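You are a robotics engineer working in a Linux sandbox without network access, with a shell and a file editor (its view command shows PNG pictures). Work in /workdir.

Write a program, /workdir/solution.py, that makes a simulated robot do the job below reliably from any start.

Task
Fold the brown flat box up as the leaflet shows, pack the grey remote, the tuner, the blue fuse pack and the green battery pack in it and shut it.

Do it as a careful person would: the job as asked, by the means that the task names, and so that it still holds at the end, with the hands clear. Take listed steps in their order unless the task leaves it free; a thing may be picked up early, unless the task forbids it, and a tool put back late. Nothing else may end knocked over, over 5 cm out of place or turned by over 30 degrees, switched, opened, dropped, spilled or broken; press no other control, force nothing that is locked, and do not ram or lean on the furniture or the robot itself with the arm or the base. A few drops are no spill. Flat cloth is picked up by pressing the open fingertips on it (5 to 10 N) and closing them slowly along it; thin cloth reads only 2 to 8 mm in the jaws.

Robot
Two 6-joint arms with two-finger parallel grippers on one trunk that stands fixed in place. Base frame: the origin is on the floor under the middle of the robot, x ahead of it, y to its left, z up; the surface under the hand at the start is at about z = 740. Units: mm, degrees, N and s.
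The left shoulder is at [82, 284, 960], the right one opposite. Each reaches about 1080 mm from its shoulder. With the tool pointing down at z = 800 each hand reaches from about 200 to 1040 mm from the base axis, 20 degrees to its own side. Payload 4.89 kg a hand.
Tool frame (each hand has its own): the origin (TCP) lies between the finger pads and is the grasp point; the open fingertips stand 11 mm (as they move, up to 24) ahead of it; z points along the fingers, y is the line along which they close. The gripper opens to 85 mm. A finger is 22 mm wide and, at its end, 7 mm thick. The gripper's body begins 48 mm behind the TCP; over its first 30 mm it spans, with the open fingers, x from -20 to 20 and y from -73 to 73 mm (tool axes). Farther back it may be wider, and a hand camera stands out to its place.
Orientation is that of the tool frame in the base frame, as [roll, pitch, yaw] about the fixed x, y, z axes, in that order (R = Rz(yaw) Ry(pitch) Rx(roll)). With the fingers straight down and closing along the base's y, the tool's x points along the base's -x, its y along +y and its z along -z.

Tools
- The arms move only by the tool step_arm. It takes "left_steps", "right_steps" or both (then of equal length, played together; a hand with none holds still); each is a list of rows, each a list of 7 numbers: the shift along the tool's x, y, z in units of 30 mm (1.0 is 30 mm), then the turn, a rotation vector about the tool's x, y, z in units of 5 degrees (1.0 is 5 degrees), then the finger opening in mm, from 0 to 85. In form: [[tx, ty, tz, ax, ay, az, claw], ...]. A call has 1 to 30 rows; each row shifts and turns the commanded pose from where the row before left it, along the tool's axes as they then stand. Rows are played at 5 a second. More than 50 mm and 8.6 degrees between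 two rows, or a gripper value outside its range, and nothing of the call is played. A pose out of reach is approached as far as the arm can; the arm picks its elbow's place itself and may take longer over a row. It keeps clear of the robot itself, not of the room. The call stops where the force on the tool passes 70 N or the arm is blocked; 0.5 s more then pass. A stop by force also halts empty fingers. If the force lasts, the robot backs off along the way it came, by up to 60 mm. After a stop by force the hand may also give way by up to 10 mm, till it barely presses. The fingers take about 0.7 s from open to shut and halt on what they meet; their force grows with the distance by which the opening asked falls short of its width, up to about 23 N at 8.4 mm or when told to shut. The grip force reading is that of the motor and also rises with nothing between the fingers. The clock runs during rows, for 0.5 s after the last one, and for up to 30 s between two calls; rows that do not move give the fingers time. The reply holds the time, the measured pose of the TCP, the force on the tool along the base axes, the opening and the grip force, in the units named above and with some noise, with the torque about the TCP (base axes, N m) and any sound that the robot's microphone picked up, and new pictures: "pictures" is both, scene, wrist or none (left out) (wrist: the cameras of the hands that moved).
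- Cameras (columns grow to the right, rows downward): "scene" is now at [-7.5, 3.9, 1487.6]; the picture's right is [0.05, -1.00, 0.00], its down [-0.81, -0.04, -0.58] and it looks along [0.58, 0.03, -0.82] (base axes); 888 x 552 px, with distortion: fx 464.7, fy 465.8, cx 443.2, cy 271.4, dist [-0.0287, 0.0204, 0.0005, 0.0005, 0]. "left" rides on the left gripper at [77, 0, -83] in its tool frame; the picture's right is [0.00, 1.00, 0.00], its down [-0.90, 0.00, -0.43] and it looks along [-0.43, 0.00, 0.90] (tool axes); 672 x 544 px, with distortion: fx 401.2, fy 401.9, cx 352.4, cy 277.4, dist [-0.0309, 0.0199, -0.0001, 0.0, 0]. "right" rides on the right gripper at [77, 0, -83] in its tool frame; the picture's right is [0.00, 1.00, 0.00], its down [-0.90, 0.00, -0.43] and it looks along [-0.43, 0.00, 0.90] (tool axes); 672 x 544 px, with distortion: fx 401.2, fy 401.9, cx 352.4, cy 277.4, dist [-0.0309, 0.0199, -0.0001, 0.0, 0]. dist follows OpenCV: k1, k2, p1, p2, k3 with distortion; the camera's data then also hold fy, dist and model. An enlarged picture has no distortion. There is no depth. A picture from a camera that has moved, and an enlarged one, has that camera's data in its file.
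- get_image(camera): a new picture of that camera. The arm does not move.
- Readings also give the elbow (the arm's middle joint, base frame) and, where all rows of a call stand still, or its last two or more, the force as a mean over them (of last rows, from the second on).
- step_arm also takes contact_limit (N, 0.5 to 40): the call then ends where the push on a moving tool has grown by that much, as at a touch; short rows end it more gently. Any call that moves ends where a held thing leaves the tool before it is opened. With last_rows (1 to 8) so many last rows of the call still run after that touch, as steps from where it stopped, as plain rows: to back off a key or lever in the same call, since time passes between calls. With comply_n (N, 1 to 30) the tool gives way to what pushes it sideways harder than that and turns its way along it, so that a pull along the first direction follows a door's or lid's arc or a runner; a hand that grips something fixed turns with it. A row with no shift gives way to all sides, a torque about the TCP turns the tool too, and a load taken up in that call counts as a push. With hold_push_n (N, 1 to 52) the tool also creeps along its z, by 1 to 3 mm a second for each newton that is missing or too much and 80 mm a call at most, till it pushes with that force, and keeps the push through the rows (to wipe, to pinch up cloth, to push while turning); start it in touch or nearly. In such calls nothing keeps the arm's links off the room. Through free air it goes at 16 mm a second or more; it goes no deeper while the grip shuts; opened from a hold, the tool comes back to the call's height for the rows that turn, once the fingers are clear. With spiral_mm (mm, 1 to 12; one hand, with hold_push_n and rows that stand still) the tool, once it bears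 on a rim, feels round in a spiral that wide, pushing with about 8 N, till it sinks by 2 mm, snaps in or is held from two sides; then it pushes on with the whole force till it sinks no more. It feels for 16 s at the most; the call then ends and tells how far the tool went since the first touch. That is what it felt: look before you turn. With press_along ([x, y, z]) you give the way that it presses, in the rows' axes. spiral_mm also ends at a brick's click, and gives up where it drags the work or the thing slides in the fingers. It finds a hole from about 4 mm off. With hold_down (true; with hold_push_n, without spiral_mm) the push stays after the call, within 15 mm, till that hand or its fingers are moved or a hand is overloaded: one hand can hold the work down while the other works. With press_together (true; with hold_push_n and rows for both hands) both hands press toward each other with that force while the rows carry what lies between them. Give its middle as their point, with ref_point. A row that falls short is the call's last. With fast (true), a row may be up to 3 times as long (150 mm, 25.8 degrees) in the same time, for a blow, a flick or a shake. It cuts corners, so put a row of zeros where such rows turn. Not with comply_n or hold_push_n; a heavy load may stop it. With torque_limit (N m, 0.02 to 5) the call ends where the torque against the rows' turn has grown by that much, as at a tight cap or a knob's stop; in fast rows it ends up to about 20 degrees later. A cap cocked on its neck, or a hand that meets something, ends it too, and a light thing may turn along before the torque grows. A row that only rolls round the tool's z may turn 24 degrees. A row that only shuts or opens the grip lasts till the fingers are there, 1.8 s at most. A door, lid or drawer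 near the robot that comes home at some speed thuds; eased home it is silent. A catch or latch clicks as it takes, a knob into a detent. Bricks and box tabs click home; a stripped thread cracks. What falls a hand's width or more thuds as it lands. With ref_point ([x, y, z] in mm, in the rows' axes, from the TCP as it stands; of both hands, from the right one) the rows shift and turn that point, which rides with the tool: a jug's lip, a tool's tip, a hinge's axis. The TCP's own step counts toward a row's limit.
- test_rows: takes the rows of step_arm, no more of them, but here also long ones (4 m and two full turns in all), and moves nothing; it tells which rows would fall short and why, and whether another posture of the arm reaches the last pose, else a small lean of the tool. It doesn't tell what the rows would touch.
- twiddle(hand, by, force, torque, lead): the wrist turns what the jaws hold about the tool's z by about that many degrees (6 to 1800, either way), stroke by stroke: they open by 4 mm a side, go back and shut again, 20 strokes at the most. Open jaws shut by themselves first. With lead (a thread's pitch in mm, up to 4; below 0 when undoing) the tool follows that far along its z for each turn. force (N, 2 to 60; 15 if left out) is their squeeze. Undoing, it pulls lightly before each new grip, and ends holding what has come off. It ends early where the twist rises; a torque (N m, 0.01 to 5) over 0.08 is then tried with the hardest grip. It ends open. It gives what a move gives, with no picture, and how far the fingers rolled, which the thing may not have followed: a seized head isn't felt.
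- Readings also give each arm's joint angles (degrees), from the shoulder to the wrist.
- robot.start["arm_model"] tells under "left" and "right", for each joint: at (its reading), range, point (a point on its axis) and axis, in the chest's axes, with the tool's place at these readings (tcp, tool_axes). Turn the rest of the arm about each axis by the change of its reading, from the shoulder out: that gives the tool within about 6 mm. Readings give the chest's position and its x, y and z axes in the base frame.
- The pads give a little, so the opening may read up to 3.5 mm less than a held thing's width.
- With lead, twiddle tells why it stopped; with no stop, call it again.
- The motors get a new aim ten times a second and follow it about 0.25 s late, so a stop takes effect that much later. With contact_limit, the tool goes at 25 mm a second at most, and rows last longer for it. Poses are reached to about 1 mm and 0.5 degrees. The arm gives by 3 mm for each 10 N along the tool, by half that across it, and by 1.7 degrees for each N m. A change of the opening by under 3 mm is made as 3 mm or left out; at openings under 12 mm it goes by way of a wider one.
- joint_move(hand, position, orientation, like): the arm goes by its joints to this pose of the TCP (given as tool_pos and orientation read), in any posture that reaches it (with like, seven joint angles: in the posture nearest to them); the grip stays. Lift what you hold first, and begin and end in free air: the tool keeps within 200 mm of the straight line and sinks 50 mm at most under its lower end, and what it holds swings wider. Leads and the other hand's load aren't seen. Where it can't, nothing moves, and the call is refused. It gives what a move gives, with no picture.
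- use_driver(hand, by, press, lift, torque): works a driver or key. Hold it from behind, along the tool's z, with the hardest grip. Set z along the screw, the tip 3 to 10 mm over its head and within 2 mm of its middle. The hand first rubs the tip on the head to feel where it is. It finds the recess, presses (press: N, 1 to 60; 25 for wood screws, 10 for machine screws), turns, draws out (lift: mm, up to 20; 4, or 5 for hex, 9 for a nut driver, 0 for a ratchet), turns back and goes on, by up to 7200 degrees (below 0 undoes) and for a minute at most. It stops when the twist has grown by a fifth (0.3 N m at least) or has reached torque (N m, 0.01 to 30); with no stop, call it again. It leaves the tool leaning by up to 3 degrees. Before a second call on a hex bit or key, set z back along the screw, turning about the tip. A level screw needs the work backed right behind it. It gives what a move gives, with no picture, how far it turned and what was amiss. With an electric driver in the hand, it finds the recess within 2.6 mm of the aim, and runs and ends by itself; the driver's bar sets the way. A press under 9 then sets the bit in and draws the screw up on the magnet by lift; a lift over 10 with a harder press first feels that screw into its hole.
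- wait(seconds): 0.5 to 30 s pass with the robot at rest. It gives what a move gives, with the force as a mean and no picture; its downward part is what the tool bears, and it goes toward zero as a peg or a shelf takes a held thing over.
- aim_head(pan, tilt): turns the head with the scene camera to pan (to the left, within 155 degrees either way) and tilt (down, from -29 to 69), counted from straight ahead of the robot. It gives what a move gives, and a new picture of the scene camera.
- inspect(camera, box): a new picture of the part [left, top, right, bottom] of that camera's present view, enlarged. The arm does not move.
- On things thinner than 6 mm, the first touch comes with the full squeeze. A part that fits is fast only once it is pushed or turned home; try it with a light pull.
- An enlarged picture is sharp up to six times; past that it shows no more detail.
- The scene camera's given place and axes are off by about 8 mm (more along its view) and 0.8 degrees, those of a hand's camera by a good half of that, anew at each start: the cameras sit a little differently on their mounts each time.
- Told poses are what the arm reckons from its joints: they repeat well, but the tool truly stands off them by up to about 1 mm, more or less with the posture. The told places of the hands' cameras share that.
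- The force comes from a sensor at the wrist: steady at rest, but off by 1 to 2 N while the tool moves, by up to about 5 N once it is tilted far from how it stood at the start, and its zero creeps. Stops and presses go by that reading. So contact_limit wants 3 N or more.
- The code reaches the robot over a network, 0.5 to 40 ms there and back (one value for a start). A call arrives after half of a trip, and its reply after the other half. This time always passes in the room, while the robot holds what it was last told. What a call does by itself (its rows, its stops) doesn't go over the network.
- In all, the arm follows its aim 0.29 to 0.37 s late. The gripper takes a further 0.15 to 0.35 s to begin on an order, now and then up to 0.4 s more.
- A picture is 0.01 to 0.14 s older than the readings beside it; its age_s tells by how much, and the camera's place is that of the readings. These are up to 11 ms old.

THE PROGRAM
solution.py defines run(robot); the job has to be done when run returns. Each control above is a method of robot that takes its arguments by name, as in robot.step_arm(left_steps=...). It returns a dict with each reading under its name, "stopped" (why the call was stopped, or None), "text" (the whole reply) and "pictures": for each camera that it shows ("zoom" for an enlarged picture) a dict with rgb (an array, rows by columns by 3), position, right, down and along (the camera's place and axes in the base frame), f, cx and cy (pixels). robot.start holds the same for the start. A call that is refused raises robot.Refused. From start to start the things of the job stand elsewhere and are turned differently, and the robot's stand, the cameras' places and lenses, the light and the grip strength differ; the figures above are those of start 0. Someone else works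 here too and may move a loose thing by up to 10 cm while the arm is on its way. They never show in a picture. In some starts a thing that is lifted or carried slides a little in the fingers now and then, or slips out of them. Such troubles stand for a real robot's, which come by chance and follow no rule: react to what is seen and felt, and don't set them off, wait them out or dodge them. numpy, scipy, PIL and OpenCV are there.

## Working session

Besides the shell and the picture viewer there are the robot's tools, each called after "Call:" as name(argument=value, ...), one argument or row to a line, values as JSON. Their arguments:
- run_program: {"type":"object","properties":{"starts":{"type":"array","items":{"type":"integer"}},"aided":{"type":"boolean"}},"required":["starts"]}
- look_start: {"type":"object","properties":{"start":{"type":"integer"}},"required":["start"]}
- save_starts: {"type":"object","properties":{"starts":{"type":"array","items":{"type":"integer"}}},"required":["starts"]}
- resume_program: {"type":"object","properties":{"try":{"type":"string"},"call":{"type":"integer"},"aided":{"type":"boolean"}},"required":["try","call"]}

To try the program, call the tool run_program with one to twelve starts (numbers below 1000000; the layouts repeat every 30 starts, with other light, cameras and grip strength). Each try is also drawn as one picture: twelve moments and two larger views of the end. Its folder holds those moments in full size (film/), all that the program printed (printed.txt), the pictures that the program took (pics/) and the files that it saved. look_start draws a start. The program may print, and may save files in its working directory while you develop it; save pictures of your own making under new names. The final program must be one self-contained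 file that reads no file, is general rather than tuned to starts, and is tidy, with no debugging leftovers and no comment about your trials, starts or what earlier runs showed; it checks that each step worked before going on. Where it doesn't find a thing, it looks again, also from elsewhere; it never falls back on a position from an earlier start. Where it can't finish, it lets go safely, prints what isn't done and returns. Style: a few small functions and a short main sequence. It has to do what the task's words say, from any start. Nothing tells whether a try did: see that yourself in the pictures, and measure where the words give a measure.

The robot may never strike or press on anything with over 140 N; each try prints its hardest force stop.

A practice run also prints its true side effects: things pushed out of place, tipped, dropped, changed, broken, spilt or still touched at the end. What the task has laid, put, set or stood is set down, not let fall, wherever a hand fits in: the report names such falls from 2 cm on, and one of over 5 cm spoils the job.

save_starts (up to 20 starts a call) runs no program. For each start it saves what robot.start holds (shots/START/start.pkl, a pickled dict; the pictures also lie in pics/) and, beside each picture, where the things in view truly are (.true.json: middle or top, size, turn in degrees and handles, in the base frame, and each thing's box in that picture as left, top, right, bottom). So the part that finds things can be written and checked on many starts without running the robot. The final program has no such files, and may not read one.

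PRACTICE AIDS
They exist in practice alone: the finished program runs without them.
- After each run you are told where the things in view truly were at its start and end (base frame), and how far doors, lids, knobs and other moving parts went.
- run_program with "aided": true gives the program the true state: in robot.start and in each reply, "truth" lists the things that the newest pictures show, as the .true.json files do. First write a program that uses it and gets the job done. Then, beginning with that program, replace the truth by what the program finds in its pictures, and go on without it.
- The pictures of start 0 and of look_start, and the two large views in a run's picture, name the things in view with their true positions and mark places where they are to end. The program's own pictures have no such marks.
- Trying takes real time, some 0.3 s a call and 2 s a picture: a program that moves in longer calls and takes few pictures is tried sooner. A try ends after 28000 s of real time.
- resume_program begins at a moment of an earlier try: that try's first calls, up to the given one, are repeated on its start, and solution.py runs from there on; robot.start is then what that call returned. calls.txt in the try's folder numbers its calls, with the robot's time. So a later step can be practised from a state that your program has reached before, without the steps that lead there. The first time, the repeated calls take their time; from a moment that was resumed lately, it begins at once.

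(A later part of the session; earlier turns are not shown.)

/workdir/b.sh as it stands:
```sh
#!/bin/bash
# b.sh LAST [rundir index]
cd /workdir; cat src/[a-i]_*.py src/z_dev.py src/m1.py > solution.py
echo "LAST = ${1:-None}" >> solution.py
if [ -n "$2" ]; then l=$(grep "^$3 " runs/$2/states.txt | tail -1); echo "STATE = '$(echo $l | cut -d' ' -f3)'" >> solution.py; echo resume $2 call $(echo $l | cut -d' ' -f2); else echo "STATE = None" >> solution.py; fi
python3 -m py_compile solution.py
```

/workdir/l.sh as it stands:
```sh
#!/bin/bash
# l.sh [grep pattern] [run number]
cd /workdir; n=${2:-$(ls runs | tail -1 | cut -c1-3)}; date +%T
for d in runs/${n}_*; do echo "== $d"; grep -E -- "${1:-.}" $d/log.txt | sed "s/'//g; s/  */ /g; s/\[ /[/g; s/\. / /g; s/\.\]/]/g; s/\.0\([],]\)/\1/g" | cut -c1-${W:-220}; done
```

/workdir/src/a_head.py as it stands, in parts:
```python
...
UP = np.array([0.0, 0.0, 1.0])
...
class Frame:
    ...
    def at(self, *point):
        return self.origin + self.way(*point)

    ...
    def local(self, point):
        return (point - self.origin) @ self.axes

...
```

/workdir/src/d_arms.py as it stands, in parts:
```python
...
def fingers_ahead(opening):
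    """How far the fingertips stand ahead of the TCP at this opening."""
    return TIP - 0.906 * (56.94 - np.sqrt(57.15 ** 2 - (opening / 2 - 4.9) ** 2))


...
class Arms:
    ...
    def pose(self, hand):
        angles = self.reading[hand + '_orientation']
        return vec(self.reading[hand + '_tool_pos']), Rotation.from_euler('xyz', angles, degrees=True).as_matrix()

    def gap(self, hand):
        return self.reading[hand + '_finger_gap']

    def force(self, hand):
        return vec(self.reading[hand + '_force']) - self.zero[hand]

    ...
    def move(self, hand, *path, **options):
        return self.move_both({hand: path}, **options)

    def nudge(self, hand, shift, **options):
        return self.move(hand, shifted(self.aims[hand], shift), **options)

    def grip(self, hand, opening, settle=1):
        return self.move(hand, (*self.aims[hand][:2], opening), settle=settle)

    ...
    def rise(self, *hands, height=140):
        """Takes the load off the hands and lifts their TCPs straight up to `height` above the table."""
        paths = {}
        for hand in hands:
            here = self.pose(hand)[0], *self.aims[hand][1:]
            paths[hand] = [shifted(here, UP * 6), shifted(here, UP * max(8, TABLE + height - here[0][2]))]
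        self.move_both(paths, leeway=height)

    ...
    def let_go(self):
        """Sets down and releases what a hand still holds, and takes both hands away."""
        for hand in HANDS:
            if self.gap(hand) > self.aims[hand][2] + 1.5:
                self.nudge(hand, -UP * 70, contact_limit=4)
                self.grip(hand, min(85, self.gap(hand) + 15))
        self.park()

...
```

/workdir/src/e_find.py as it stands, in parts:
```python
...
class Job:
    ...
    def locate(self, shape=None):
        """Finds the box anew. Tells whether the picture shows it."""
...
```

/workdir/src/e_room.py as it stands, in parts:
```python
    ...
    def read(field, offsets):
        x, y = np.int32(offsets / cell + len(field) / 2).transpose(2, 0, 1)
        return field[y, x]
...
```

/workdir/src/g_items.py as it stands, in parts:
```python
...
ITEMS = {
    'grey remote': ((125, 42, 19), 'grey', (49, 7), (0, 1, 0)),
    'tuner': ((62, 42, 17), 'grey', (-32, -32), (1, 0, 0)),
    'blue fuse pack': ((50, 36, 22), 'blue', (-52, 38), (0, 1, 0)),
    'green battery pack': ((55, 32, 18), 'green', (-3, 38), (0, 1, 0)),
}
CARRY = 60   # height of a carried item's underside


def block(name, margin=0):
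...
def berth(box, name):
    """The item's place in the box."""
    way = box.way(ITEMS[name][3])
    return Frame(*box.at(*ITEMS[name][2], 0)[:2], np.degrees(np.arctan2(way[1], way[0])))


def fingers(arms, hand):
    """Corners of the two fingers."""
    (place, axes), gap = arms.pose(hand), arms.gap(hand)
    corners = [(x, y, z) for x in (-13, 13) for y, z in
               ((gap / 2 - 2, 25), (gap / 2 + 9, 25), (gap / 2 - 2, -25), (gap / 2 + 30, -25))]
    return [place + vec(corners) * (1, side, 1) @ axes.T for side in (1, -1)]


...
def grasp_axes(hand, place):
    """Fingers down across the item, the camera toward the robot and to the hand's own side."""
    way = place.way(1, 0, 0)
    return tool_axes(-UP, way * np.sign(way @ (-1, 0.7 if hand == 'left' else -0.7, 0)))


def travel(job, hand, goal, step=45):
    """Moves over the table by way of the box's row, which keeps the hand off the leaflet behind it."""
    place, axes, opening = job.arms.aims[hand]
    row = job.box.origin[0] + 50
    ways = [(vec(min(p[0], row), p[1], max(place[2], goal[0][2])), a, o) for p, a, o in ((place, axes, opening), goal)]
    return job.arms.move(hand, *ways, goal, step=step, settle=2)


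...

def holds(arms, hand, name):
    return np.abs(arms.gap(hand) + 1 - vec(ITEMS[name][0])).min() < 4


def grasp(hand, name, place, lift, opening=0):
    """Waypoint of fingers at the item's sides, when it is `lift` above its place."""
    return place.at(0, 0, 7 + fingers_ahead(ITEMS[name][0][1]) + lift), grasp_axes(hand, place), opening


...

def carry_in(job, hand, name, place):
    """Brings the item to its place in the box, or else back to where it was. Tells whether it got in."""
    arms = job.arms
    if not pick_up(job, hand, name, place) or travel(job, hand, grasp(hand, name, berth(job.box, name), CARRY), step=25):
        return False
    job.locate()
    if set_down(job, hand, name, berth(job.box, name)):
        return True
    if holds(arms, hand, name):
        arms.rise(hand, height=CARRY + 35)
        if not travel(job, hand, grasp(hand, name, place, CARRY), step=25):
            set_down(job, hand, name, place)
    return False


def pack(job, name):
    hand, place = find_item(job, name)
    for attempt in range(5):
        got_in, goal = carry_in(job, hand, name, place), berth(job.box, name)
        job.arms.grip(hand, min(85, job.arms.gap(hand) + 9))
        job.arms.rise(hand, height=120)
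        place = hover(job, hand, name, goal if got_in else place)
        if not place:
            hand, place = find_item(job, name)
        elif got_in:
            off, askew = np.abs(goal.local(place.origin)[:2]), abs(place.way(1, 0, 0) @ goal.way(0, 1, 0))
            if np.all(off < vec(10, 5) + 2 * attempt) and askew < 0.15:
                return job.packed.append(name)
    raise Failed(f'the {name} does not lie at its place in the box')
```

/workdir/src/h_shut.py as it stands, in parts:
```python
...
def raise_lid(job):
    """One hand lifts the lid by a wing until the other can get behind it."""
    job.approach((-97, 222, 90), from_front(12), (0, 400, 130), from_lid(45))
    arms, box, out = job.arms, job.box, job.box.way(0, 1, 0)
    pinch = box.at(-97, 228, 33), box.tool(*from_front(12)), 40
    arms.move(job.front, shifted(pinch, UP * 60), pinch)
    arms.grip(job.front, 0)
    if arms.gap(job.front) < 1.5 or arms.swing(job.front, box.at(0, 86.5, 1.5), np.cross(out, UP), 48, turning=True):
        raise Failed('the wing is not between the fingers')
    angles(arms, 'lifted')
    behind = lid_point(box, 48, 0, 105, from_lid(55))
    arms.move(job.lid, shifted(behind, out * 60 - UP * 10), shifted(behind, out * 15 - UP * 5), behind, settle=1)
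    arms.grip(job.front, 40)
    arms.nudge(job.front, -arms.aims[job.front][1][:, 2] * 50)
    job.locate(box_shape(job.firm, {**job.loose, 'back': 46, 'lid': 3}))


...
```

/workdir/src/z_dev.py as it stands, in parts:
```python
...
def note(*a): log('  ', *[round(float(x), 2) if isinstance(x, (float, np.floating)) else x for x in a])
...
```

Call:
resume_program(
  try="049_start10",
  call=378,
  aided=true,
)

```text
start 10: the program ran to its end; ended at 689 s after 36 calls; force stops 0; side effects: fuse pack is still touched; picture: runs/050_start10/film.png
truly, at the start (base frame, mm): brown flat box middle [649.0, -123.0, 741.0], turned 0.0 degrees; grey remote middle [646.0, -440.0, 749.0], turned -153.0 degrees; brown flat box inside top [649.0, -122.0, 743.0], turned 0.0 degrees; tuner middle [824.0, -387.0, 748.0], turned -107.0 degrees; blue fuse pack middle [603.0, 263.0, 751.0], turned 31.0 degrees; green battery pack middle [519.0, 283.0, 749.0], turned 73.0 degrees; brown flat box lid flap middle [650.0, 194.0, 741.0], turned to 0.0 degrees (shut 90.0, open 0.0); brown flat box lid middle [650.0, 93.0, 741.0], turned to 0.0 degrees (shut 90.0, open 0.0); brown flat box right lid wing middle [765.0, 95.0, 741.0], turned to 0.0 degrees (shut 90.0, open 0.0); brown flat box inner wall middle [648.0, -288.0, 741.0], turned to -0.0 degrees (shut 90.0, open 0.0); brown flat box wall top middle [648.0, -262.0, 741.0], turned to -0.0 degrees (shut 90.0, open 0.0); brown flat box left front ear middle [522.0, -235.0, 741.0], turned to -0.0 degrees (shut 90.0, open 0.0); brown flat box left lid wing middle [534.0, 97.0, 741.0], turned to 0.0 degrees (shut 90.0, open 0.0); brown flat box front wall middle [648.0, -234.0, 741.0], turned to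 -0.0 degrees (shut 90.0, open 0.0); brown flat box back wall middle [649.0, -13.0, 741.0], turned to -0.0 degrees (shut 90.0, open 0.0); brown flat box right back ear middle [775.0, -14.0, 741.0], turned to 0.0 degrees (shut 90.0, open 0.0)
truly, at the end (base frame, mm): brown flat box middle [649.0, -131.0, 741.0], turned -1.0 degrees; grey remote middle [698.0, -123.0, 752.0], turned 179.0 degrees; brown flat box inside top [649.0, -129.0, 743.0], turned -1.0 degrees; tuner middle [622.0, -161.0, 751.0], turned -91.0 degrees; blue fuse pack middle [603.0, 263.0, 751.0], turned 30.0 degrees; green battery pack middle [519.0, 283.0, 749.0], turned 73.0 degrees; brown flat box lid flap middle [656.0, 177.0, 774.0], turned to 49.2 degrees (shut 90.0, open 0.0); brown flat box left lid wing middle [558.0, 89.0, 771.0], turned to 93.8 degrees (shut 90.0, open 0.0); brown flat box lid middle [654.0, 85.0, 752.0], turned to -0.7 degrees (shut 90.0, open 0.0); brown flat box right lid wing middle [750.0, 84.0, 771.0], turned to 93.8 degrees (shut 90.0, open 0.0); brown flat box back wall middle [651.0, -20.0, 744.0], turned to 5.1 degrees (shut 90.0, open 0.0); brown flat box wall top middle [647.0, -215.0, 790.0], turned to 90.3 degrees (shut 90.0, open 0.0); brown flat box left back ear middle [576.0, -49.0, 766.0], turned to 96.5 degrees (shut 90.0, open 0.0); brown flat box front wall middle [647.0, -218.0, 766.0], turned to 89.4 degrees (shut 90.0, open 0.0); brown flat box inner wall middle [647.0, -211.0, 766.0], turned to 88.9 degrees (shut 90.0, open 0.0); brown flat box right back ear middle [726.0, -52.0, 766.0], turned to 95.3 degrees (shut 90.0, open 0.0)
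truly, parts that move: brown flat box lid flap turns from 90 (shut) to 0 (open) degrees: 0 at the start, 0 to 94.1 on the way, 49.2 at the end; brown flat box lid turns from 90 (shut) to 0 (open) degrees: 0 at the start, -1.1 to 0.5 on the way, -0.7 at the end; brown flat box right lid wing turns from 90 (shut) to 0 (open) degrees: 0 at the start, 0 to 165.9 on the way, 93.8 at the end; brown flat box inner wall turns from 90 (shut) to 0 (open) degrees: -0 at the start, -0 to 125.7 on the way, 88.9 at the end; brown flat box wall top turns from 90 (shut) to 0 (open) degrees: -0 at the start, -0 to 91.9 on the way, 90.3 at the end; brown flat box left front ear turns from 90 (shut) to 0 (open) degrees: -0 at the start, -67 to 146.1 on the way, 89.6 at the end; brown flat box left lid wing turns from 90 (shut) to 0 (open) degrees: 0 at the start, 0 to 165.7 on the way, 93.8 at the end; brown flat box front wall turns from 90 (shut) to 0 (open) degrees: -0 at the start, -0 to 91.8 on the way, 89.4 at the end
```

```bash
cd /workdir && ./l.sh 'gap|TEXT' 050
```

```text
00:55:19
== runs/050_start10
 gap 37 37.2 0.0 [0.6 0.6 -0.3]
 gap 36 36.5 0.1 [0.6 0.5 -0.6]
 gap 35.5 36.1 1.5 [0.6 0.7 -0.6]
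 gap 35 36.1 3.2 [0.6 0.6 -0.7]
 gap 34.5 35.7 3.8 [0.6 0.5 -0.7]
 gap 34 35.7 5.6 [0.5 0.7 -0.6]
 gap 33.5 35.7 7.4 [0.3 0.4 -0.5]
 gap 33 35.7 7.4 [0.5 0.5 -0.3]
 gap 32 35.3 14.7 [0.3 0.6 -0.4]
 gap 31 35.3 18.4 [0.6 0.5 -0.5]
 gap 30 35.0 22.1 [-0.5 0.6 3.2]
 gap 29 33.8 23.2 [0.4 0.6 0.3]
 gap 28 33.1 22.1 [0.6 0.7 0.8]
 gap 27 32.3 22.9 [0.5 0.6 0.4]
```

```bash
cd /workdir && sed -n '/^15 shut/,$p' runs/049_start8/log.txt | cut -c1-250 | head -30; grep -n '^15 shut' runs/049_start8/log.txt; ls runs/049_start8/pics | tail -30 | tr '\n' ' '
```

```text
15 shut #404 t=684.9
   seen #406 [680.1 -32.3   5.7] err [-0.9  0.7 -0.3] share 0.75 0.79 score 0.69 bawa=5 Lbaea=97 Lfrea=90 Lliwi=95 Lsi=90 lifl=48 Rbaea=95 Rliwi=94 Rsi=90
RETRY Trying again: the wing is not between the fingers.
   seen #412 [681.3 -32.3   4.6] err [-0.7  0.7 -0.4] share 0.77 0.78 score 0.7 bawa=3 Lbaea=97 Lfrea=90 Lliwi=96 Lsi=90 lifl=48 Rbaea=95 Rliwi=94 Rsi=90
   lifted #415 R [ 1.7 -1.3 -1.5] L [0.4 0.1 0.1] gaps 2.8 0.0 bawa=46 Lbaea=97 Lfrea=90 Lliwi=89 Lsi=90 li=3 lifl=48 Rbaea=95 Rliwi=94 wato=92 [683.0, -35.0, 743.0] 5.0 0
   seen #419 [682.2 -33.5   4.8] err [-0.8  0.5 -0.2] share 0.62 0.62 score 0.61 bawa=45 Lbaea=97 Lfrea=90 Lliwi=90 Lsi=90 li=3 lifl=48 Rbaea=95 Rliwi=94 wato=92
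   up #425 R [-0.8 -0.6 23.8] L [0.3 1.9 0. ] gaps 0.0 0.0 frwa=89 inwa=88 Lfrea=90 Lliwi=90 li=7 lifl=48 Rfrea=90 Rliwi=94 Rsi=90 wato=91 [683.0, -34.0, 742.0] 5.0 0
   ajar #426 R [-0.6 -0.6 23.7] L [1.1 1.8 1.7] gaps 0.0 0.0 bawa=91 frwa=89 inwa=88 Lfrea=90 Lliwi=90 li=63 lifl=48 Rfrea=90 Rliwi=94 wato=91 [683.0, -34.0, 741.0] 5.0 0
   stop #428 R [0.3 0.  1.4] L [ 0.5  0.7 -0.1] gaps 0.0 0.0 bawa=90 frwa=89 inwa=88 Lbaea=97 Lfrea=90 li=66 lifl=48 Rbaea=96 Rfrea=90 wato=91 [683.0, -34.0, 741.0] 5.0 0
   bent #430 R [ 1.4 -6.8  2.6] L [ 0.2  6.4 -0.1] gaps 0.0 0.0 bawa=85 frwa=89 inwa=88 Lbaea=89 Lfrea=90 li=76 lifl=100 Rbaea=89 Rfrea=90 wato=91 [683.0, -33.0, 741.0] 5.0 0
   let go #432 R [ 0.   0.1 -0.1] L [0.8 0.8 0.2] gaps 0.0 0.0 bawa=87 frwa=89 inwa=88 Lbaea=89 Lfrea=90 li=85 lifl=91 Rbaea=89 Rfrea=90 wato=91 [683.0, -35.0, 741.0] 5.0 0
   down #434 R [ 0.5 -0.1  1.2] L [0.3 0.2 0.1] gaps 0.0 0.0 bawa=87 frwa=89 inwa=88 Lbaea=89 Lfrea=90 li=93 lifl=87 Rbaea=89 Rfrea=90 wato=91 [683.0, -35.0, 741.0] 5.0 0
   seen #438 [681.8 -34.6   5. ] err [-1.2  0.4  0. ] share 0.98 0.98 score 0.86 bawa=87 frwa=89 inwa=88 Lbaea=89 Lfrea=90 Lliwi=90 Lsi=90 lifl=87 Rfrea=90 wato=91
   card 3880 0.0
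   end #440 R [ 0.2  0.7 -0.1] L [ 0.9 -1.2  0.2] gaps 0.0 0.0 bawa=87 frwa=89 inwa=88 Lbaea=89 Lfrea=90 Lliwi=90 Lsi=90 lifl=87 Rfrea=90 wato=91 [683.0, -35.0, 741.0] 5.0 0
done 763.2
125:15 shut #404 t=684.9
418_zoom.json 418_zoom.png 419_zoom.json 419_zoom.png 421_left.json 421_left.png 427_zoom.json 427_zoom.png 433_left.json 433_left.png 436_zoom.json 436_zoom.png 437_zoom.json 437_zoom.png 440_left.json 440_left.png 446_zoom.json 446_zoom.png 452_left.json 452_left.png 454_zoom.json 454_zoom.png 461_zoom.json 461_zoom.png 468_zoom.json 468_zoom.png 488_zoom.json 488_zoom.png 489_zoom.json 489_zoom.png 
```

```bash
cd /workdir && cat src/e_find.py src/e_room.py src/f_fold.py
```

```text
# ---------------------------------------------------------------- finding the box

def fit_box(view, shape, centre, radius, yaws):
    score, box = search(view, view.card, shape, centre, radius, yaws, 4)
    return (*refine(view, view.card, shape, box, (12, 5, 2.5)), score)


def find_blank(arms):
    """Looks for the flat blank anywhere in reach."""
    arms.park()
    for camera in arms.cameras:
        box, _, score = fit_box(arms.view(camera), FLAT, WORKPLACE, 400, range(0, 360, 3))
        if score > 0.5:
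            return box
    raise Failed('the flat box is not to be seen')


def look_down(arms, box, x=-20, camera_sides=((0, -1, 0), (0, 1, 0))):
    """Pictures of the whole box from both hands."""
    arms.move_both({hand: [(box.at(x, y, 230), box.tool(-UP, side), 85)]
                    for hand, y, side in zip((box.front_hand, box.lid_hand), (-90, 240), camera_sides)}, step=45, settle=2)
    return [arms.view(hand) for hand in HANDS]


def adjust_cameras(arms, views, box):
    """Fits the blank's place and all camera errors to the blank's outline in several pictures."""
    places = [fit_box(view, FLAT, box.origin, 60, box.place[2] + np.arange(-4, 5, 2))[0] for view in views]
    spread = np.concatenate([np.repeat((0.014, 8), 3), *[np.repeat((0.008, 4), 3)] * 2])

    def misfits(values):
        for camera, error in zip(arms.cameras.values(), (values[3:] * spread).reshape(3, 6)):
            camera.error = error
        return np.concatenate([*[misfit(view, Frame(*values[:3]), mark) for view, mark in zip(views, marks)], values[3:] * 2])
    values = np.append(places[-1].place, np.zeros(18))
    for reach, tolerance in ((6, 10), (4, 1), (2.5, 0.5)):
        marks = [edge_marks(view, view.card, place, FLAT, reach) for view, place in zip(views, places)]
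        values = least_squares(misfits, values, loss='soft_l1', f_scale=tolerance).x
        misfits(values)
        places = [Frame(*values[:3])] * len(views)
    shares = [np.sum(np.abs(misfit(view, places[0], mark)) < 1.5) / len(outline(view, places[0], FLAT)[0])
              for view, mark in zip(views, marks)]
    return places[0], shares


def table_top(view, box):
    """Outline of the table top round the flat blank."""
    half, cell = 800, 2
    grid, square = table_grid(box.origin, half, cell), np.ones((7, 7))
    bare = np.uint8(view.sample(unlike_table(view), grid) < 0.5)
    labels = cv2.connectedComponents(cv2.erode(bare | grown(silhouette(view, box, FLAT, box.origin, half, cell), 4), square))[1]
    return ConvexHull(grid[(cv2.erode(bare, square) > 0) & (labels == labels[half // cell, half // cell]), :2])


def calibrate(arms):
    """Measures the flat blank with all cameras and so learns how they sit on their mounts."""
    for _ in range(3):
        box = find_blank(arms)
        wide, close = arms.view('scene'), arms.close_view(box, 130)
        views = [close, *look_down(arms, box, -70, [(-1, 0, 0)] * 2), *look_down(arms, box)]
        box, shares = adjust_cameras(arms, views, box)
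        note('shares', vec(shares) * 100)
        if min(shares) > 0.15:
            for view in views[:3]:
                view.camera.table = view.table
            return box, table_top(wide, box)
    raise Failed('the flat box could not be measured')


class Job:
    """The arms, where the box and the table top are, the angles of the creases and what is packed."""

    def __init__(self, arms, box, top):
        self.arms, self.box, self.top = arms, box, top
        self.front, self.lid = box.front_hand, box.lid_hand
        self.firm, self.loose, self.packed = {}, {}, []

    def shape(self):
        return box_shape(self.firm, self.loose)

    def locate(self, shape=None):
        """Finds the box anew. Tells whether the picture shows it."""
        view, shape = self.arms.close_view(self.box, 60), shape or self.shape()
        near = refine(view, view.card, shape, self.box, (8, 4, 2.5))
        wide = fit_box(view, shape, self.box.origin, 120, self.box.place[2] + np.arange(-45, 46, 3))
        box, share = wide[:2] if wide[1] > near[1] + 0.03 else near
        seen(self, box, near, wide)
        if share > 0.2:
            self.box = box
        return share > 0.2

    def approach(self, front_point, front_posture, lid_point, lid_posture):
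        """Brings the hands over their work and looks again, since the box may have been moved meanwhile."""
        for _ in range(4):
            before = self.box
            self.arms.move_both({self.front: [before.tip(front_point, front_posture)],
                                 self.lid: [before.tip(lid_point, lid_posture)]}, step=45, settle=1)
            if not self.locate():
                self.arms.park()
                self.locate()
            elif np.abs(self.box.place - before.place).max() < 10:
                return self.arms.tare()
        raise Failed('the box is not to be seen')

    def card_seen(self, views, outer, inner, margin):
        """Share of card on the table that the shape `outer` would hide and `inner` would not."""
        area = self.box.origin, 400, 2
        grid, card = table_grid(*area), [0]
        for view in views:
            between = silhouette(view, self.box, outer, *area) > grown(silhouette(view, self.box, inner, *area), margin // 2)
            card += list(view.sample(view.card, grid)[between][within(self.top, grid[between])])
        note('card', np.isfinite(card).sum(), np.sum(vec(card) > 0.8) / np.isfinite(card).sum())
        return np.sum(vec(card) > 0.8) / np.isfinite(card).sum()

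    def confirm(self, angles):
        """Books the new angles of creases, if the table now shows where their panels were."""
        views, loose = look_down(self.arms, self.box), {**self.loose, **angles}
        for key in angles:
            unfolded = box_shape(self.firm, {**loose, key: 0})
            if self.card_seen(views, unfolded, box_shape(self.firm, loose), 6) > 0.6:
                raise Failed('a panel has not stayed up')
        self.loose = loose


# ---------------------------------------------------------------- making room

FINGER_SPOTS = [*across((167, 55), (155, 250), (144, 97), (144, -97), (114, 126), (114, -126)), (0, -204), (0, 354)]
PRESSED_SPOTS = across((45, -50), (35, 190))
FAR_SPOTS = {'lid': [(163, 55), (100, 15)], 'front': [(145, -97), (-97, 185)]}
SHOULDERS = {'left': (60, 420), 'right': (60, -420)}
NEAREST, FARTHEST = 298, 902   # reach of a wrist from its shoulder's axis


def better_place(view, box, top):
    """The nearest place for the blank with room for the fingers, table under it and all of it in reach."""
    half, cell, most = 600, 2, 60
    grid, blank = table_grid(box.origin, half, cell), grown(silhouette(view, box, FLAT, box.origin, half, cell), 1)
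    top, unlike = np.uint8(within(top, grid)), np.uint8(view.sample(unlike_table(view), grid) >= 0.5)
    things = cv2.morphologyEx(top & unlike & ~blank, cv2.MORPH_OPEN, np.ones((4, 4)))
    room, support = (cv2.distanceTransform(mask, cv2.DIST_L2, 5) * cell for mask in (1 - things, top))
    covered = cv2.matchTemplate(things, blank[most:-most, most:-most], cv2.TM_CCORR)
    shifts = table_grid((0, 0), most * cell, 4).reshape(-1, 1, 3)[..., :2]

    def moved(spots):
        return box.at(np.pad(spots, ((0, 0), (0, 1))))[:, :2] + shifts

    def read(field, offsets):
        x, y = np.int32(offsets / cell + len(field) / 2).transpose(2, 0, 1)
        return field[y, x]
    cost = 0.1 * np.linalg.norm(shifts[:, 0], axis=1) + 3 * np.any(shifts[:, 0], axis=1)
    cost += 0.3 * read(covered, shifts * vec(0.25, 0.5, 0.75, 1)[:, None]).max(1)
    cost += 2 * np.maximum(19 - read(room, moved(FINGER_SPOTS) - box.origin[:2]).min(1), 0)
    cost += np.maximum(10 - read(support, moved(PRESSED_SPOTS) - box.origin[:2]).min(1), 0) * 3
    for end, hand in (('lid', box.lid_hand), ('front', box.front_hand)):
        cost += np.maximum(np.linalg.norm(moved(FAR_SPOTS[end]) - SHOULDERS[hand], axis=2).max(1) - FARTHEST, 0)
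        cost += np.maximum(NEAREST - np.linalg.norm(moved(FINGER_SPOTS) - SHOULDERS[hand], axis=2).min(1), 0)
    note('cost', cost.min(), cost[len(cost) // 2])
    return Frame(*(box.place + np.append(shifts[np.argmin(cost)], 0)))


def make_room(job):
    """Draws the blank over the table under both hands' fingertips, where its place does not do."""
    job.arms.park()
    job.locate()
    goal = better_place(job.arms.close_view(job.box, 130), job.box, job.top)
    spots = {job.front: (-20, from_front(15)), job.lid: (210, from_lid(15))}
    note('goal', goal.place - job.box.place)
    for _ in range(3):
        if np.linalg.norm(goal.origin - job.box.origin) < 3.5:
            return
        job.approach((0, -20, 70), from_front(15), (0, 210, 70), from_lid(15))
        for hand, spot in spots.items():
            hold(job, hand, *spot, 14)
        job.arms.move_both({hand: [shifted(job.arms.aims[hand], (goal.at(0, y, 0) - job.box.at(0, y, 0)) * 1.12)]
                            for hand, (y, _) in spots.items()}, step=6, settle=2)
        job.arms.rise(*HANDS, height=95)
        job.locate()
    if np.linalg.norm(goal.origin - job.box.origin) > 10:
        raise Failed('the blank did not slide to a place with room round it')


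# ---------------------------------------------------------------- folding

def hold(job, hand, y, posture, newtons=48):
    """Presses the card on the table, and makes sure that it lies where it was seen."""
    before, spot = job.box, job.box.tip((0, y, 3), posture)
    job.arms.move(hand, shifted(spot, UP * 8))
    job.arms.move(hand, shifted(spot, -UP * 7), step=4, settle=1)
    job.arms.press(hand, UP * newtons)
    if job.locate() and np.abs(job.box.place - before.place).max() > 10:
        raise Failed('the box has been moved')


def pry_up(job, hand, holder, crease, out, width, posture):
    """Lifts a flat panel: the fingertips push its edge toward the crease and carry it up by friction."""
    arms, box, way = job.arms, job.box, job.box.way(out)
    probe = box.tip(crease + UP * 3, posture)
    for newtons in (21, 25, 29):
        arms.move(hand, shifted(probe, UP * 75), shifted(probe, UP * 5))
        arms.press(holder, UP * 50 - way * newtons / 2)
        arms.move(hand, shifted(probe, -UP * 3), step=4, settle=1)
        level = arms.pose(hand)[0][2] - 3
        edge = box.against(crease + out * width, out, posture)
        edge[0][2] = level + 1.2
        arms.move(hand, shifted(probe, UP * 7), *[shifted(edge, way * 6 + UP * z) for z in (9, 4, 2)], settle=1)
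        edge[0][2] += arms.aims[hand][0][2] - arms.pose(hand)[0][2]
        arms.move(hand, *[shifted(edge, way * d) for d in (6, 3, 0)], settle=1)
        arms.push(hand, -way, 3.5, step=2)
        arms.nudge(hand, UP * (level - 1.5 - arms.pose(hand)[0][2]), settle=1)
        arms.push(hand, -way, newtons)
        give = (arms.pose(hand)[0] - arms.aims[hand][0]) @ way
        note('edge', level - TABLE - TIP, box.local(arms.pose(hand)[0]) - box.local(edge[0]), arms.force(hand), give)
        pivot = shifted(arms.aims[hand], way * (give - width) + UP * 1.5)
        arms.move(hand, *[shifted(pivot, (way * c + UP * s) * (width - give))
                          for s, c in map(sincos, (*range(0, 30, 3), *range(30, 61, 5)))])
        lifted = arms.force(hand) @ way > 3
        note('lifted', arms.force(hand))
        arms.move(hand, *[shifted(pivot, (way * part + UP * 0.87) * (width + 8)) for part in (0.5, 1.07)])
        if lifted:
            return
    raise Failed('a panel did not come up')


def fold_over(job, hand, crease, out, width, posture, top, seconds):
    """Bends a lifted panel to `top` degrees and keeps it there, so that it springs back to about square."""
    def at(degrees):
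        s, c = sincos(degrees)
        return job.box.against(crease + (out * c + UP * s) * (width - 10) + (out * s + UP * (1 - c)) * 1.5, out, posture)
    job.arms.move(hand, job.box.against(crease + out * (width + 4) + UP * 8, out, posture),
                  *map(at, (*range(20, top, 6), top)), settle=2)
    job.arms.wait(seconds)
    note('top', job.arms.force(hand))
    job.arms.move(hand, *map(at, range(top - 10, int(top * 0.4), -10)))
    job.arms.rise(hand, height=120)


def fold_side(job, sign):
    if not job.loose:
        make_room(job)
    job.approach((0, -10, 70), from_front(24), (sign * 100, 70, 100), UPRIGHT)
    hold(job, job.front, -10, from_front(24))
    panel = vec(sign * 101.5, 55, 0), vec(sign, 0, 0), 48, UPRIGHT
    pry_up(job, job.lid, job.front, *panel)
    fold_over(job, job.lid, *panel, 158, 10)
    job.arms.move(job.lid, job.box.tip((0, 115, 100), UPRIGHT))
    job.arms.rise(job.front, height=90)
    job.confirm({('side', sign): 85})


def fold_ears(job, hand, end, first, top, seconds):
    """Sweeps the two ears at one end from `first` to `top` degrees."""
    def at(sign, degrees):
        (s, c), radius, z = sincos(degrees), np.interp(degrees, (10, 100), (43, 32)), np.interp(degrees, (10, 100), (7, 20))
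        normal = vec(sign * c, end * s, 0)
        return job.box.against(vec(sign * (101.5 - radius * s), end * (83.2 + radius * c), z) + normal * 1.5, normal, UPRIGHT)
    for sign in (1, -1):
        job.arms.move(hand, shifted(at(sign, first), UP * 70), *[at(sign, a) for a in (*range(first, top, 10), top)])
        job.arms.wait(seconds)
        back = [at(sign, a) for a in range(top - 12, 45, -15)]
        job.arms.move(hand, *back, shifted(back[-1], UP * 65))


def fold_back_ears(job):
    job.approach((0, -40, 70), from_front(24), (60, 125, 100), UPRIGHT)
    hold(job, job.front, -40, from_front(24))
    fold_ears(job, job.lid, 1, -55, 150, 0.5)
    job.arms.rise(*HANDS, height=120)
    job.confirm({('back ear', sign): 77 for sign in (1, -1)})


def fold_front_ears(job):
    job.approach((60, -125, 100), UPRIGHT, (0, 40, 90), from_lid(24))
    hold(job, job.lid, 40, from_lid(24))
    fold_ears(job, job.front, -1, -55, 150, 0.5)
    job.arms.rise(*HANDS, height=120)
    job.confirm({('front ear', sign): 77 for sign in (1, -1)})


def raise_front(job):
    job.approach((0, -138, 90), from_front(0), (0, 40, 90), from_lid(24))
    hold(job, job.lid, 40, from_lid(24))
    out = vec(0, -1, 0)
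    pry_up(job, job.front, job.lid, vec(0, -138, 0), out, 48, from_front(0))
    curl = [(106, 4), (97, 4), (91, 16), (83, 31), (72, 45), (55, 61), (37, 68), *[76 * vec(sincos(a)[::-1]) for a in range(72, 133, 10)]]
    path = [job.box.against(vec(0, -86.5 - u, z), out, from_front(0)) for u, z in ((106, 30), *curl, (-30, 90), (0, 120))]
    job.arms.move(job.front, *path[:2])
    job.arms.move(job.front, *path[2:-2], step=6)
    note('front up', job.arms.force(job.front))
    job.arms.move(job.front, *path[-2:])
    job.arms.rise(job.lid, height=110)
    job.confirm({'front': 48, 'inner wall': 35})


def inner_wall_point(*folds):
    """Y from the front crease and height of the spot where a finger bears on the inner wall."""
    s, c = sincos(np.cumsum(folds))
    return vec(-c @ (48, 7, 29) - 1.5 * s[2], 1.5 + s @ (48, 7, 29) - 1.5 * c[2])


def straddle(box, folds, lean, opening):
    """Waypoint of open fingers across the front wall, the inner one bearing on the inner wall."""
    (y, z), (s, c) = inner_wall_point(*folds), sincos(lean)
    axes = box.tool((0, s, -c), (-1, 0, 0))
    inset = opening / 2 + (7 if sum(folds) + lean < 180 else 0)
    return box.at(-55, y - 86.5 - inset * c, z - inset * s) - axes[:, 2] * fingers_ahead(opening), axes, opening


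def roll_front(job):
    """Rolls the front wall over the ears and pinches its two layers together."""
    job.approach((-55, -165, 110), ((0, 0.5, -0.87), (-1, 0, 0)), (0, 40, 90), from_lid(24))
    hold(job, job.lid, 40, from_lid(24))
    arms, box, opening = job.arms, job.box, 47
    path = [straddle(box, folds, 30, opening) for folds in
            ((35, 0, 30), (48, 1, 35), (56, 3, 44), (65, 6, 52), (77, 9, 60), (90, 12, 68), (90, 14, 80))]
    arms.move(job.front, shifted(path[0], UP * 50), *path, step=10)
    for top, inner, lean, narrower in ((14, 92, 26, 38), (14, 106, 21, 34), (14, 121, 15, 28), (25, 125, 9, 23),
                                       (40, 125, 4, 18), (55, 125, 0, 12)):
        place, axes, _ = straddle(box, (90, top, inner), lean, narrower)
        arms.insist(job.front, (place, axes, opening))
        arms.insist(job.front, (place, axes, narrower))
        opening = narrower
    angles(arms, 'rolled')
    if not 7 < arms.gap(job.front) < 24:
        raise Failed('the front wall is not between the fingers')


def lock_front(job):
    """Presses on the wall's top while the pinch brings its tabs over the slots, then lets them click in."""
    arms, box, clicks = job.arms, job.box, job.arms.clicks
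    top = box.tip((62, -81, 56), ((-0.15, -0.5, -1), (0, 1, 0)))
    arms.rise(job.lid, height=100)
    arms.move(job.lid, shifted(top, UP * 25), shifted(top, UP * 4))
    pinch = arms.aims[job.front]
    for depth in range(4, 21, 4):
        arms.move_both({job.lid: [shifted(top, -UP * depth)], job.front: [shifted(pinch, -UP * depth / 2)]}, step=3, settle=1)
    angles(arms, 'pressed')
    for _ in range(3):
        arms.press(job.lid, box.way(0, 8, 40))
        angles(arms, 'hard')
        arms.press(job.lid, box.way(0, 3, 10))
        arms.grip(job.front, 0, settle=2)
        angles(arms, 'pinched')
        arms.press(job.lid, box.way(0, 8, 42))
        angles(arms, 'hard')
        arms.grip(job.front, 70, settle=3)
        angles(arms, 'opened')
        if arms.clicks >= clicks + 2:
            break
        arms.grip(job.front, 18)
    arms.rise(job.lid)
    arms.grip(job.front, 70)
    arms.rise(job.front)
    if arms.clicks < clicks + 2:
        raise Failed('the tabs did not click home')
    job.firm.update({'side': 89.3, 'front ear': 89.5, 'front': 89.4, 'wall top': 89, 'inner wall': 90})
    job.loose = {'back ear': 77}


def fold_front(job):
    roll_front(job)
    lock_front(job)


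def square_back_ears(job):
    job.approach((0, -25, 110), from_front(24), (60, 135, 110), UPRIGHT)
    hold(job, job.front, -25, from_front(24), 25)
    fold_ears(job, job.lid, 1, 50, 172, 2.5)
    job.arms.rise(*HANDS, height=130)
    job.loose['back ear'] = 92


def crease_back(job):
    """Folds the back crease by swinging the tray up on it, with the back wall held on the table."""
    job.approach((0, -115, 110), from_front(0), (0, 122, 110), from_lid(32))
    hold(job, job.lid, 122, from_lid(32), 40)
    arms, out = job.arms, job.box.way(0, -1, 0)
    arms.press(job.lid, UP * 40 - out * 6)
    pivot, touch = (job.box.against(vec(0, y, z), (0, -1, 0), from_front(0)) for y, z in ((86.5, 1.5), (-88, 14)))
    arms.move(job.front, shifted(touch, out * 8 + UP * 70), shifted(touch, out * 8), touch, settle=1)
    stops, axis, carried = (0, 30, 60, 88, 60, 30, -1), np.cross(out, UP), []
    for now, then in zip(stops, stops[1:]):
        carried.append(arms.push(job.front, -turn(axis, now) @ out, 11))
        arms.swing(job.front, pivot[0], axis, then - now)
        angles(arms, f'swing {then}')
    arms.nudge(job.front, out * 15)
    arms.rise(*HANDS)
    if not all(carried[:4]):
        raise Failed('the tray did not swing up')


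def fold_wing(job, sign):
    job.approach((0, 180, 100), from_front(24), (sign * 60, 260, 110), UPRIGHT)
    hold(job, job.front, 180, from_front(24))
    panel = vec(sign * 97, 250, 0), vec(sign, 0, 0), 40.5, UPRIGHT
    pry_up(job, job.lid, job.front, *panel)
    fold_over(job, job.lid, *panel, 168, 2)
    job.arms.move(job.lid, job.box.tip((0, 300, 100), UPRIGHT))
    job.arms.rise(job.front, height=120)
    job.confirm({('wing', sign): 93})


def fold_flap(job):
    job.approach((0, 180, 100), from_front(24), (0, 298, 100), from_lid(0))
    hold(job, job.front, 180, from_front(24))
    panel = vec(0, 297.6, 0), vec(0, 1, 0), 39.2, from_lid(0)
    pry_up(job, job.lid, job.front, *panel)
    fold_over(job, job.lid, *panel, 98, 0.5)
    job.arms.rise(job.front)
    job.confirm({'flap': 48})
```

```bash
cd /workdir && sed -n '402,418p' runs/049_start8/calls.txt | cut -c1-200; sed -n '110,126p' runs/049_start8/log.txt | cut -c1-200; grep -h '^ *lifted #' runs/04[1-9]*/log.txt | cut -c1-110
```

```text
402 682.5 s step_arm
403 684.9 s step_arm
404 684.9 s get_image
405 688.6 s step_arm
406 688.6 s inspect
407 690.8 s step_arm
408 692.5 s step_arm
409 694.5 s step_arm
410 697.8 s step_arm
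411 701.3 s step_arm
412 701.3 s inspect
413 703.0 s step_arm
414 704.7 s step_arm
415 707.8 s step_arm
416 710.3 s step_arm
417 712.0 s step_arm
418 713.0 s step_arm
   spot #374 blue fuse pack [627.4 382.7 151.2] score 0.88 0.81 (array([-2.3,  0.9, 11. ]), np.float64(-0.8), 374, 0)
   gap 35.3
   seen #380 [680.4 -32.3   5.6] err [-0.6  0.7 -0.4] share 0.66 0.66 score 0.74 bawa=5 frwa=89 inwa=88 Lbaea=97 Lfrea=90 Lsi=90 Rbaea=95 Rfrea=90 Rsi=90 wato=92
   STOP 382 648.6 stopped in row 17 (left hand): the force on the tool changed by as much as was a
   down [  0.4  -0.  -13.7] [-0.3  0.7  1. ] 35.3
   spot #386 blue fuse pack [625.3  -1.6  96.8] score 0.76 0.57 (array([-3.6, -0.2, 14. ]), np.float64(0.8), 386, 0)
14 pack green battery pack #386 t=653.9
   seen #389 [680.1 -32.3   5.6] err [-0.9  0.7 -0.4] share 0.84 0.85 score 0.81 frwa=89 inwa=88 Lfrea=90 Lliwi=95 Lsi=90 lifl=48 Rfrea=90 Rliwi=94 wato=92
   spot #390 green battery pack [778.6 370.3 137.3] score 1.19 0.5 (array([-0.1, -0.8,  9. ]), np.float64(0.3), 390, 0)
   spot #392 green battery pack [780.  369.4 137.5] score 0.99 0.76 (array([-1.8, -0.5,  9. ]), np.float64(0.5), 392, 0)
   gap 31.8
   seen #398 [680.1 -32.4   5.6] err [-0.9  0.6 -0.4] share 0.76 0.77 score 0.78 bawa=5 frwa=89 inwa=88 Lbaea=97 Lfrea=90 Lsi=90 Rbaea=95 Rfrea=90 Rsi=90 wato=92
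   STOP 400 679.6 stopped in row 17 (left hand): the force on the tool changed by as much as was a
   down [ -0.2  -0.3 -13.8] [-0.8 -0.4  0.2] 31.8
   spot #404 green battery pack [673.7   5.1  95.5] score 1.01 1.0 (array([-2.9,  0.4, 12. ]), np.float64(0.5), 404, 0)
15 shut #404 t=684.9
   seen #406 [680.1 -32.3   5.7] err [-0.9  0.7 -0.3] share 0.75 0.79 score 0.69 bawa=5 Lbaea=97 Lfrea=90 Lliwi=95 Lsi=90 lifl=48 Rbaea=95 Rliwi=94 Rsi=90
   lifted #373 R [ 0.  -0.1  0.1] L [ 1.7 -0.1  4.3] gaps 0.0 2.8 bawa=46 Lbaea=96 Lliwi=93 li=3 lifl=52 Rbaea
   lifted #407 R [ 1.9 -1.1 -0.5] L [0.  0.1 0. ] gaps 2.7 0.0 bawa=46 Lbaea=97 Lfrea=90 Lliwi=90 Lsi=90 li=3 
   lifted #410 R [ 2.6  2.6 -1. ] L [-0.1 -0.1  0.4] gaps 2.6 0.0 bawa=46 Lbaea=97 Lfrea=90 Lliwi=90 Lsi=90 li
   lifted #403 R [-0.9 -5.2 -2.6] L [0.  0.7 0. ] gaps 2.8 0.0 bawa=46 Lbaea=97 Lfrea=90 Lliwi=90 Lsi=89 li=3 
   lifted #422 R [ 0.1 -0.3  0.3] L [-0.6 -0.3 -3.2] gaps 0.0 2.8 bawa=46 Lbaea=96 Lliwi=94 li=3 lifl=49 Rbaea
   lifted #416 R [ 0.7 -2.1 -0.1] L [0.1 0.6 0.1] gaps 2.9 0.0 bawa=46 Lbaea=97 Lfrea=90 Lliwi=89 Lsi=90 li=3 
   lifted #400 R [-0.1  0.6 -1.8] L [-0.1  0.1  0.5] gaps 3.0 0.0 bawa=46 Lbaea=96 Lfrea=90 Lliwi=89 Lsi=89 li
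   lifted #450 R [-0.7  1.3 -0.1] L [0.1 0.5 0.5] gaps 2.9 0.0 bawa=46 Lbaea=97 Lfrea=90 Lliwi=90 Lsi=90 li=2 
   lifted #386 R [-0.5  1.6 -2.5] L [0.1 0.2 0. ] gaps 2.7 0.0 bawa=47 Lbaea=97 Lfrea=90 Lliwi=89 Lsi=90 li=2 
   lifted #402 R [ 0.7  1.4 -1.3] L [-0.3 -0.1  0. ] gaps 3.1 0.0 bawa=46 Lbaea=95 Lfrea=90 Lliwi=90 Lsi=89 li
   lifted #385 R [1.3 1.7 0.5] L [ 0.4 -0.1  0.2] gaps 3.2 0.0 bawa=46 Lbaea=96 Lfrea=90 Lliwi=90 Lsi=90 li=3 
   lifted #455 R [-3.3  3.4 -1.6] L [0.  0.2 0.2] gaps 2.8 0.0 bawa=46 Lbaea=97 Lfrea=90 Lliwi=90 Lsi=90 li=2 
   lifted #428 R [ 0.1  0.3 -0.2] L [0.2 0.  0.3] gaps 2.9 0.0 bawa=46 Lbaea=97 Lfrea=90 Lliwi=90 Lsi=89 li=2 
   lifted #386 R [-0.4  0.8 -3. ] L [ 0.1  0.  -0.3] gaps 2.7 0.0 bawa=46 Lbaea=97 Lfrea=90 Lliwi=89 Lsi=90 li
   lifted #388 R [0.  1.3 1.2] L [ 0.1  0.  -0.2] gaps 2.9 0.0 bawa=46 Lbaea=97 Lfrea=90 Lliwi=90 Lsi=89 li=3 
   lifted #391 R [ 0.  -1.7 -1.3] L [0.1 0.3 0.3] gaps 2.9 0.0 bawa=46 Lbaea=97 Lfrea=90 Lliwi=90 Lsi=90 li=3 
   lifted #402 R [ 0.7  1.1 -1.4] L [ 0.3  0.  -0.2] gaps 2.9 0.0 bawa=46 Lbaea=96 Lfrea=90 Lliwi=90 Lsi=89 li
   lifted #398 R [-0.1 -1.  -2.9] L [ 0.3  0.4 -0.2] gaps 2.9 0.0 bawa=46 Lbaea=97 Lfrea=90 Lliwi=89 Lsi=89 li
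   lifted #419 R [0.6 2.3 0.2] L [ 0.1  0.2 -0.7] gaps 2.8 0.0 bawa=46 Lbaea=96 Lfrea=90 Lliwi=90 Lsi=89 li=2 
   lifted #415 R [ 1.7 -1.3 -1.5] L [0.4 0.1 0.1] gaps 2.8 0.0 bawa=46 Lbaea=97 Lfrea=90 Lliwi=89 Lsi=90 li=3 
   lifted #408 R [-0.7  0.3 -0.4] L [-0.2 -0.4 -0.1] gaps 2.9 0.0 bawa=46 Lbaea=97 Lfrea=90 Lliwi=90 Lsi=89 li
```

```bash
cd /workdir && python3 - <<'E'
import re
p='src/g_items.py'; s=open(p).read()
s=s.replace("""CARRY = 60   # height of a carried item's underside
""","""CARRY = 60    # height of a carried item's underside
SQUEEZE = 3   # how far the jaws are asked to close past an item's width: light enough for a carton
""")
old=s[s.index("def holds(arms"):s.index("def carry_in")]
new='''def grasp(job, hand, name, place, lift, opening=None):
    """Waypoint of fingers at the item's sides, when it is `lift` above its place."""
    height = 7 + fingers_ahead(ITEMS[name][0][1]) + lift
    return place.at(0, 0, height), grasp_axes(hand, place), opening or job.arms.aims[hand][2]


def pick_up(job, hand, name, place):
    """Takes the item lightly by its sides. Tells whether it is held."""
    arms, in_box = job.arms, np.abs(job.box.local(place.origin)).max() < 100
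    _, width, height = ITEMS[name][0]
    arms.move(hand, grasp(job, hand, name, place, 55, width + (10 if in_box else 24)), settle=1)
    if arms.move(hand, grasp(job, hand, name, place, 0), contact_limit=5):
        arms.nudge(hand, UP * 3)
    for size in (width, height):
        arms.grip(hand, size - SQUEEZE, settle=2)
        note('gap', arms.gap(hand), arms.reading[hand + '_grip_force'])
        if arms.holds(hand):
            return not arms.move(hand, grasp(job, hand, name, place, CARRY))
    return False


def set_down(job, hand, name, place):
    """Lowers the held item till it touches. Tells whether it got all the way down."""
    arms = job.arms
    high, low, near, under = (grasp(job, hand, name, place, lift) for lift in (CARRY, 17, 9, -4))
    if arms.move(hand, high, step=25, settle=1):
        return False
    arms.move(hand, near, under, step=4, contact_limit=4)
    note('down', arms.pose(hand)[0] - low[0], arms.force(hand), arms.gap(hand), arms.reading[hand + '_grip_force'])
    return arms.holds(hand) and arms.pose(hand)[0][2] < low[0][2]


'''
s=s.replace(old,new)
old=s[s.index("def carry_in"):s.index("def pack(")]
new='''def carry(job, hand, name, place):
    """Takes the held item over a place. Tells whether it stayed in the fingers."""
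    return not travel(job, hand, grasp(job, hand, name, place, CARRY), step=25)


def carry_in(job, hand, name, place):
    """Brings the item to its place in the box, or else back to where it was. Tells whether it got in."""
    if not (pick_up(job, hand, name, place) and carry(job, hand, name, berth(job.box, name))):
        return False
    job.locate()
    if set_down(job, hand, name, berth(job.box, name)):
        return True
    if job.arms.holds(hand):
        job.arms.rise(hand, height=CARRY + 35)
        if carry(job, hand, name, place):
            set_down(job, hand, name, place)
    return False


'''
s=s.replace(old,new)
s=s.replace("job.arms.grip(hand, min(85, job.arms.gap(hand) + 9))","job.arms.grip(hand, min(85, max(job.arms.gap(hand), ITEMS[name][0][1]) + 9))")
open(p,'w').write(s)
p='src/d_arms.py'; s=open(p).read()
s=s.replace('''    def force(self, hand):''','''    def holds(self, hand):
        return self.gap(hand) > self.aims[hand][2] + 1.5

    def force(self, hand):''')
s=s.replace("if self.gap(hand) > self.aims[hand][2] + 1.5:\n                self.nudge","if self.holds(hand):\n                self.nudge")
open(p,'w').write(s)
p='src/h_shut.py'; s=open(p).read()
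s=s.replace("if arms.gap(job.front) < 1.5 or arms.swing","if not arms.holds(job.front) or arms.swing")
open(p,'w').write(s)
E
grep -n 'holds\|grasp(' src/*.py | cut -c1-170; ./b.sh
```

```text
src/d_arms.py:62:    def holds(self, hand):
src/d_arms.py:146:        """Sets down and releases what a hand still holds, and takes both hands away."""
src/d_arms.py:148:            if self.holds(hand):
src/g_items.py:112:def grasp(job, hand, name, place, lift, opening=None):
src/g_items.py:122:    arms.move(hand, grasp(job, hand, name, place, 55, width + (10 if in_box else 24)), settle=1)
src/g_items.py:123:    if arms.move(hand, grasp(job, hand, name, place, 0), contact_limit=5):
src/g_items.py:128:        if arms.holds(hand):
src/g_items.py:129:            return not arms.move(hand, grasp(job, hand, name, place, CARRY))
src/g_items.py:136:    high, low, near, under = (grasp(job, hand, name, place, lift) for lift in (CARRY, 17, 9, -4))
src/g_items.py:141:    return arms.holds(hand) and arms.pose(hand)[0][2] < low[0][2]
src/g_items.py:146:    return not travel(job, hand, grasp(job, hand, name, place, CARRY), step=25)
src/g_items.py:156:    if job.arms.holds(hand):
src/h_shut.py:29:    if not arms.holds(job.front) or arms.swing(job.front, box.at(0, 86.5, 1.5), np.cross(out, UP), 48, turning=True):
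```

```bash
cd /workdir && sed -i 's/max(job.arms.gap(hand), ITEMS\[name\]\[0\]\[1\]) + 9/job.arms.gap(hand) + 9/' src/g_items.py && grep -n 'gap(hand) + 9' src/g_items.py && ./b.sh
```

```text
167:        job.arms.grip(hand, min(85, job.arms.gap(hand) + 9))
```

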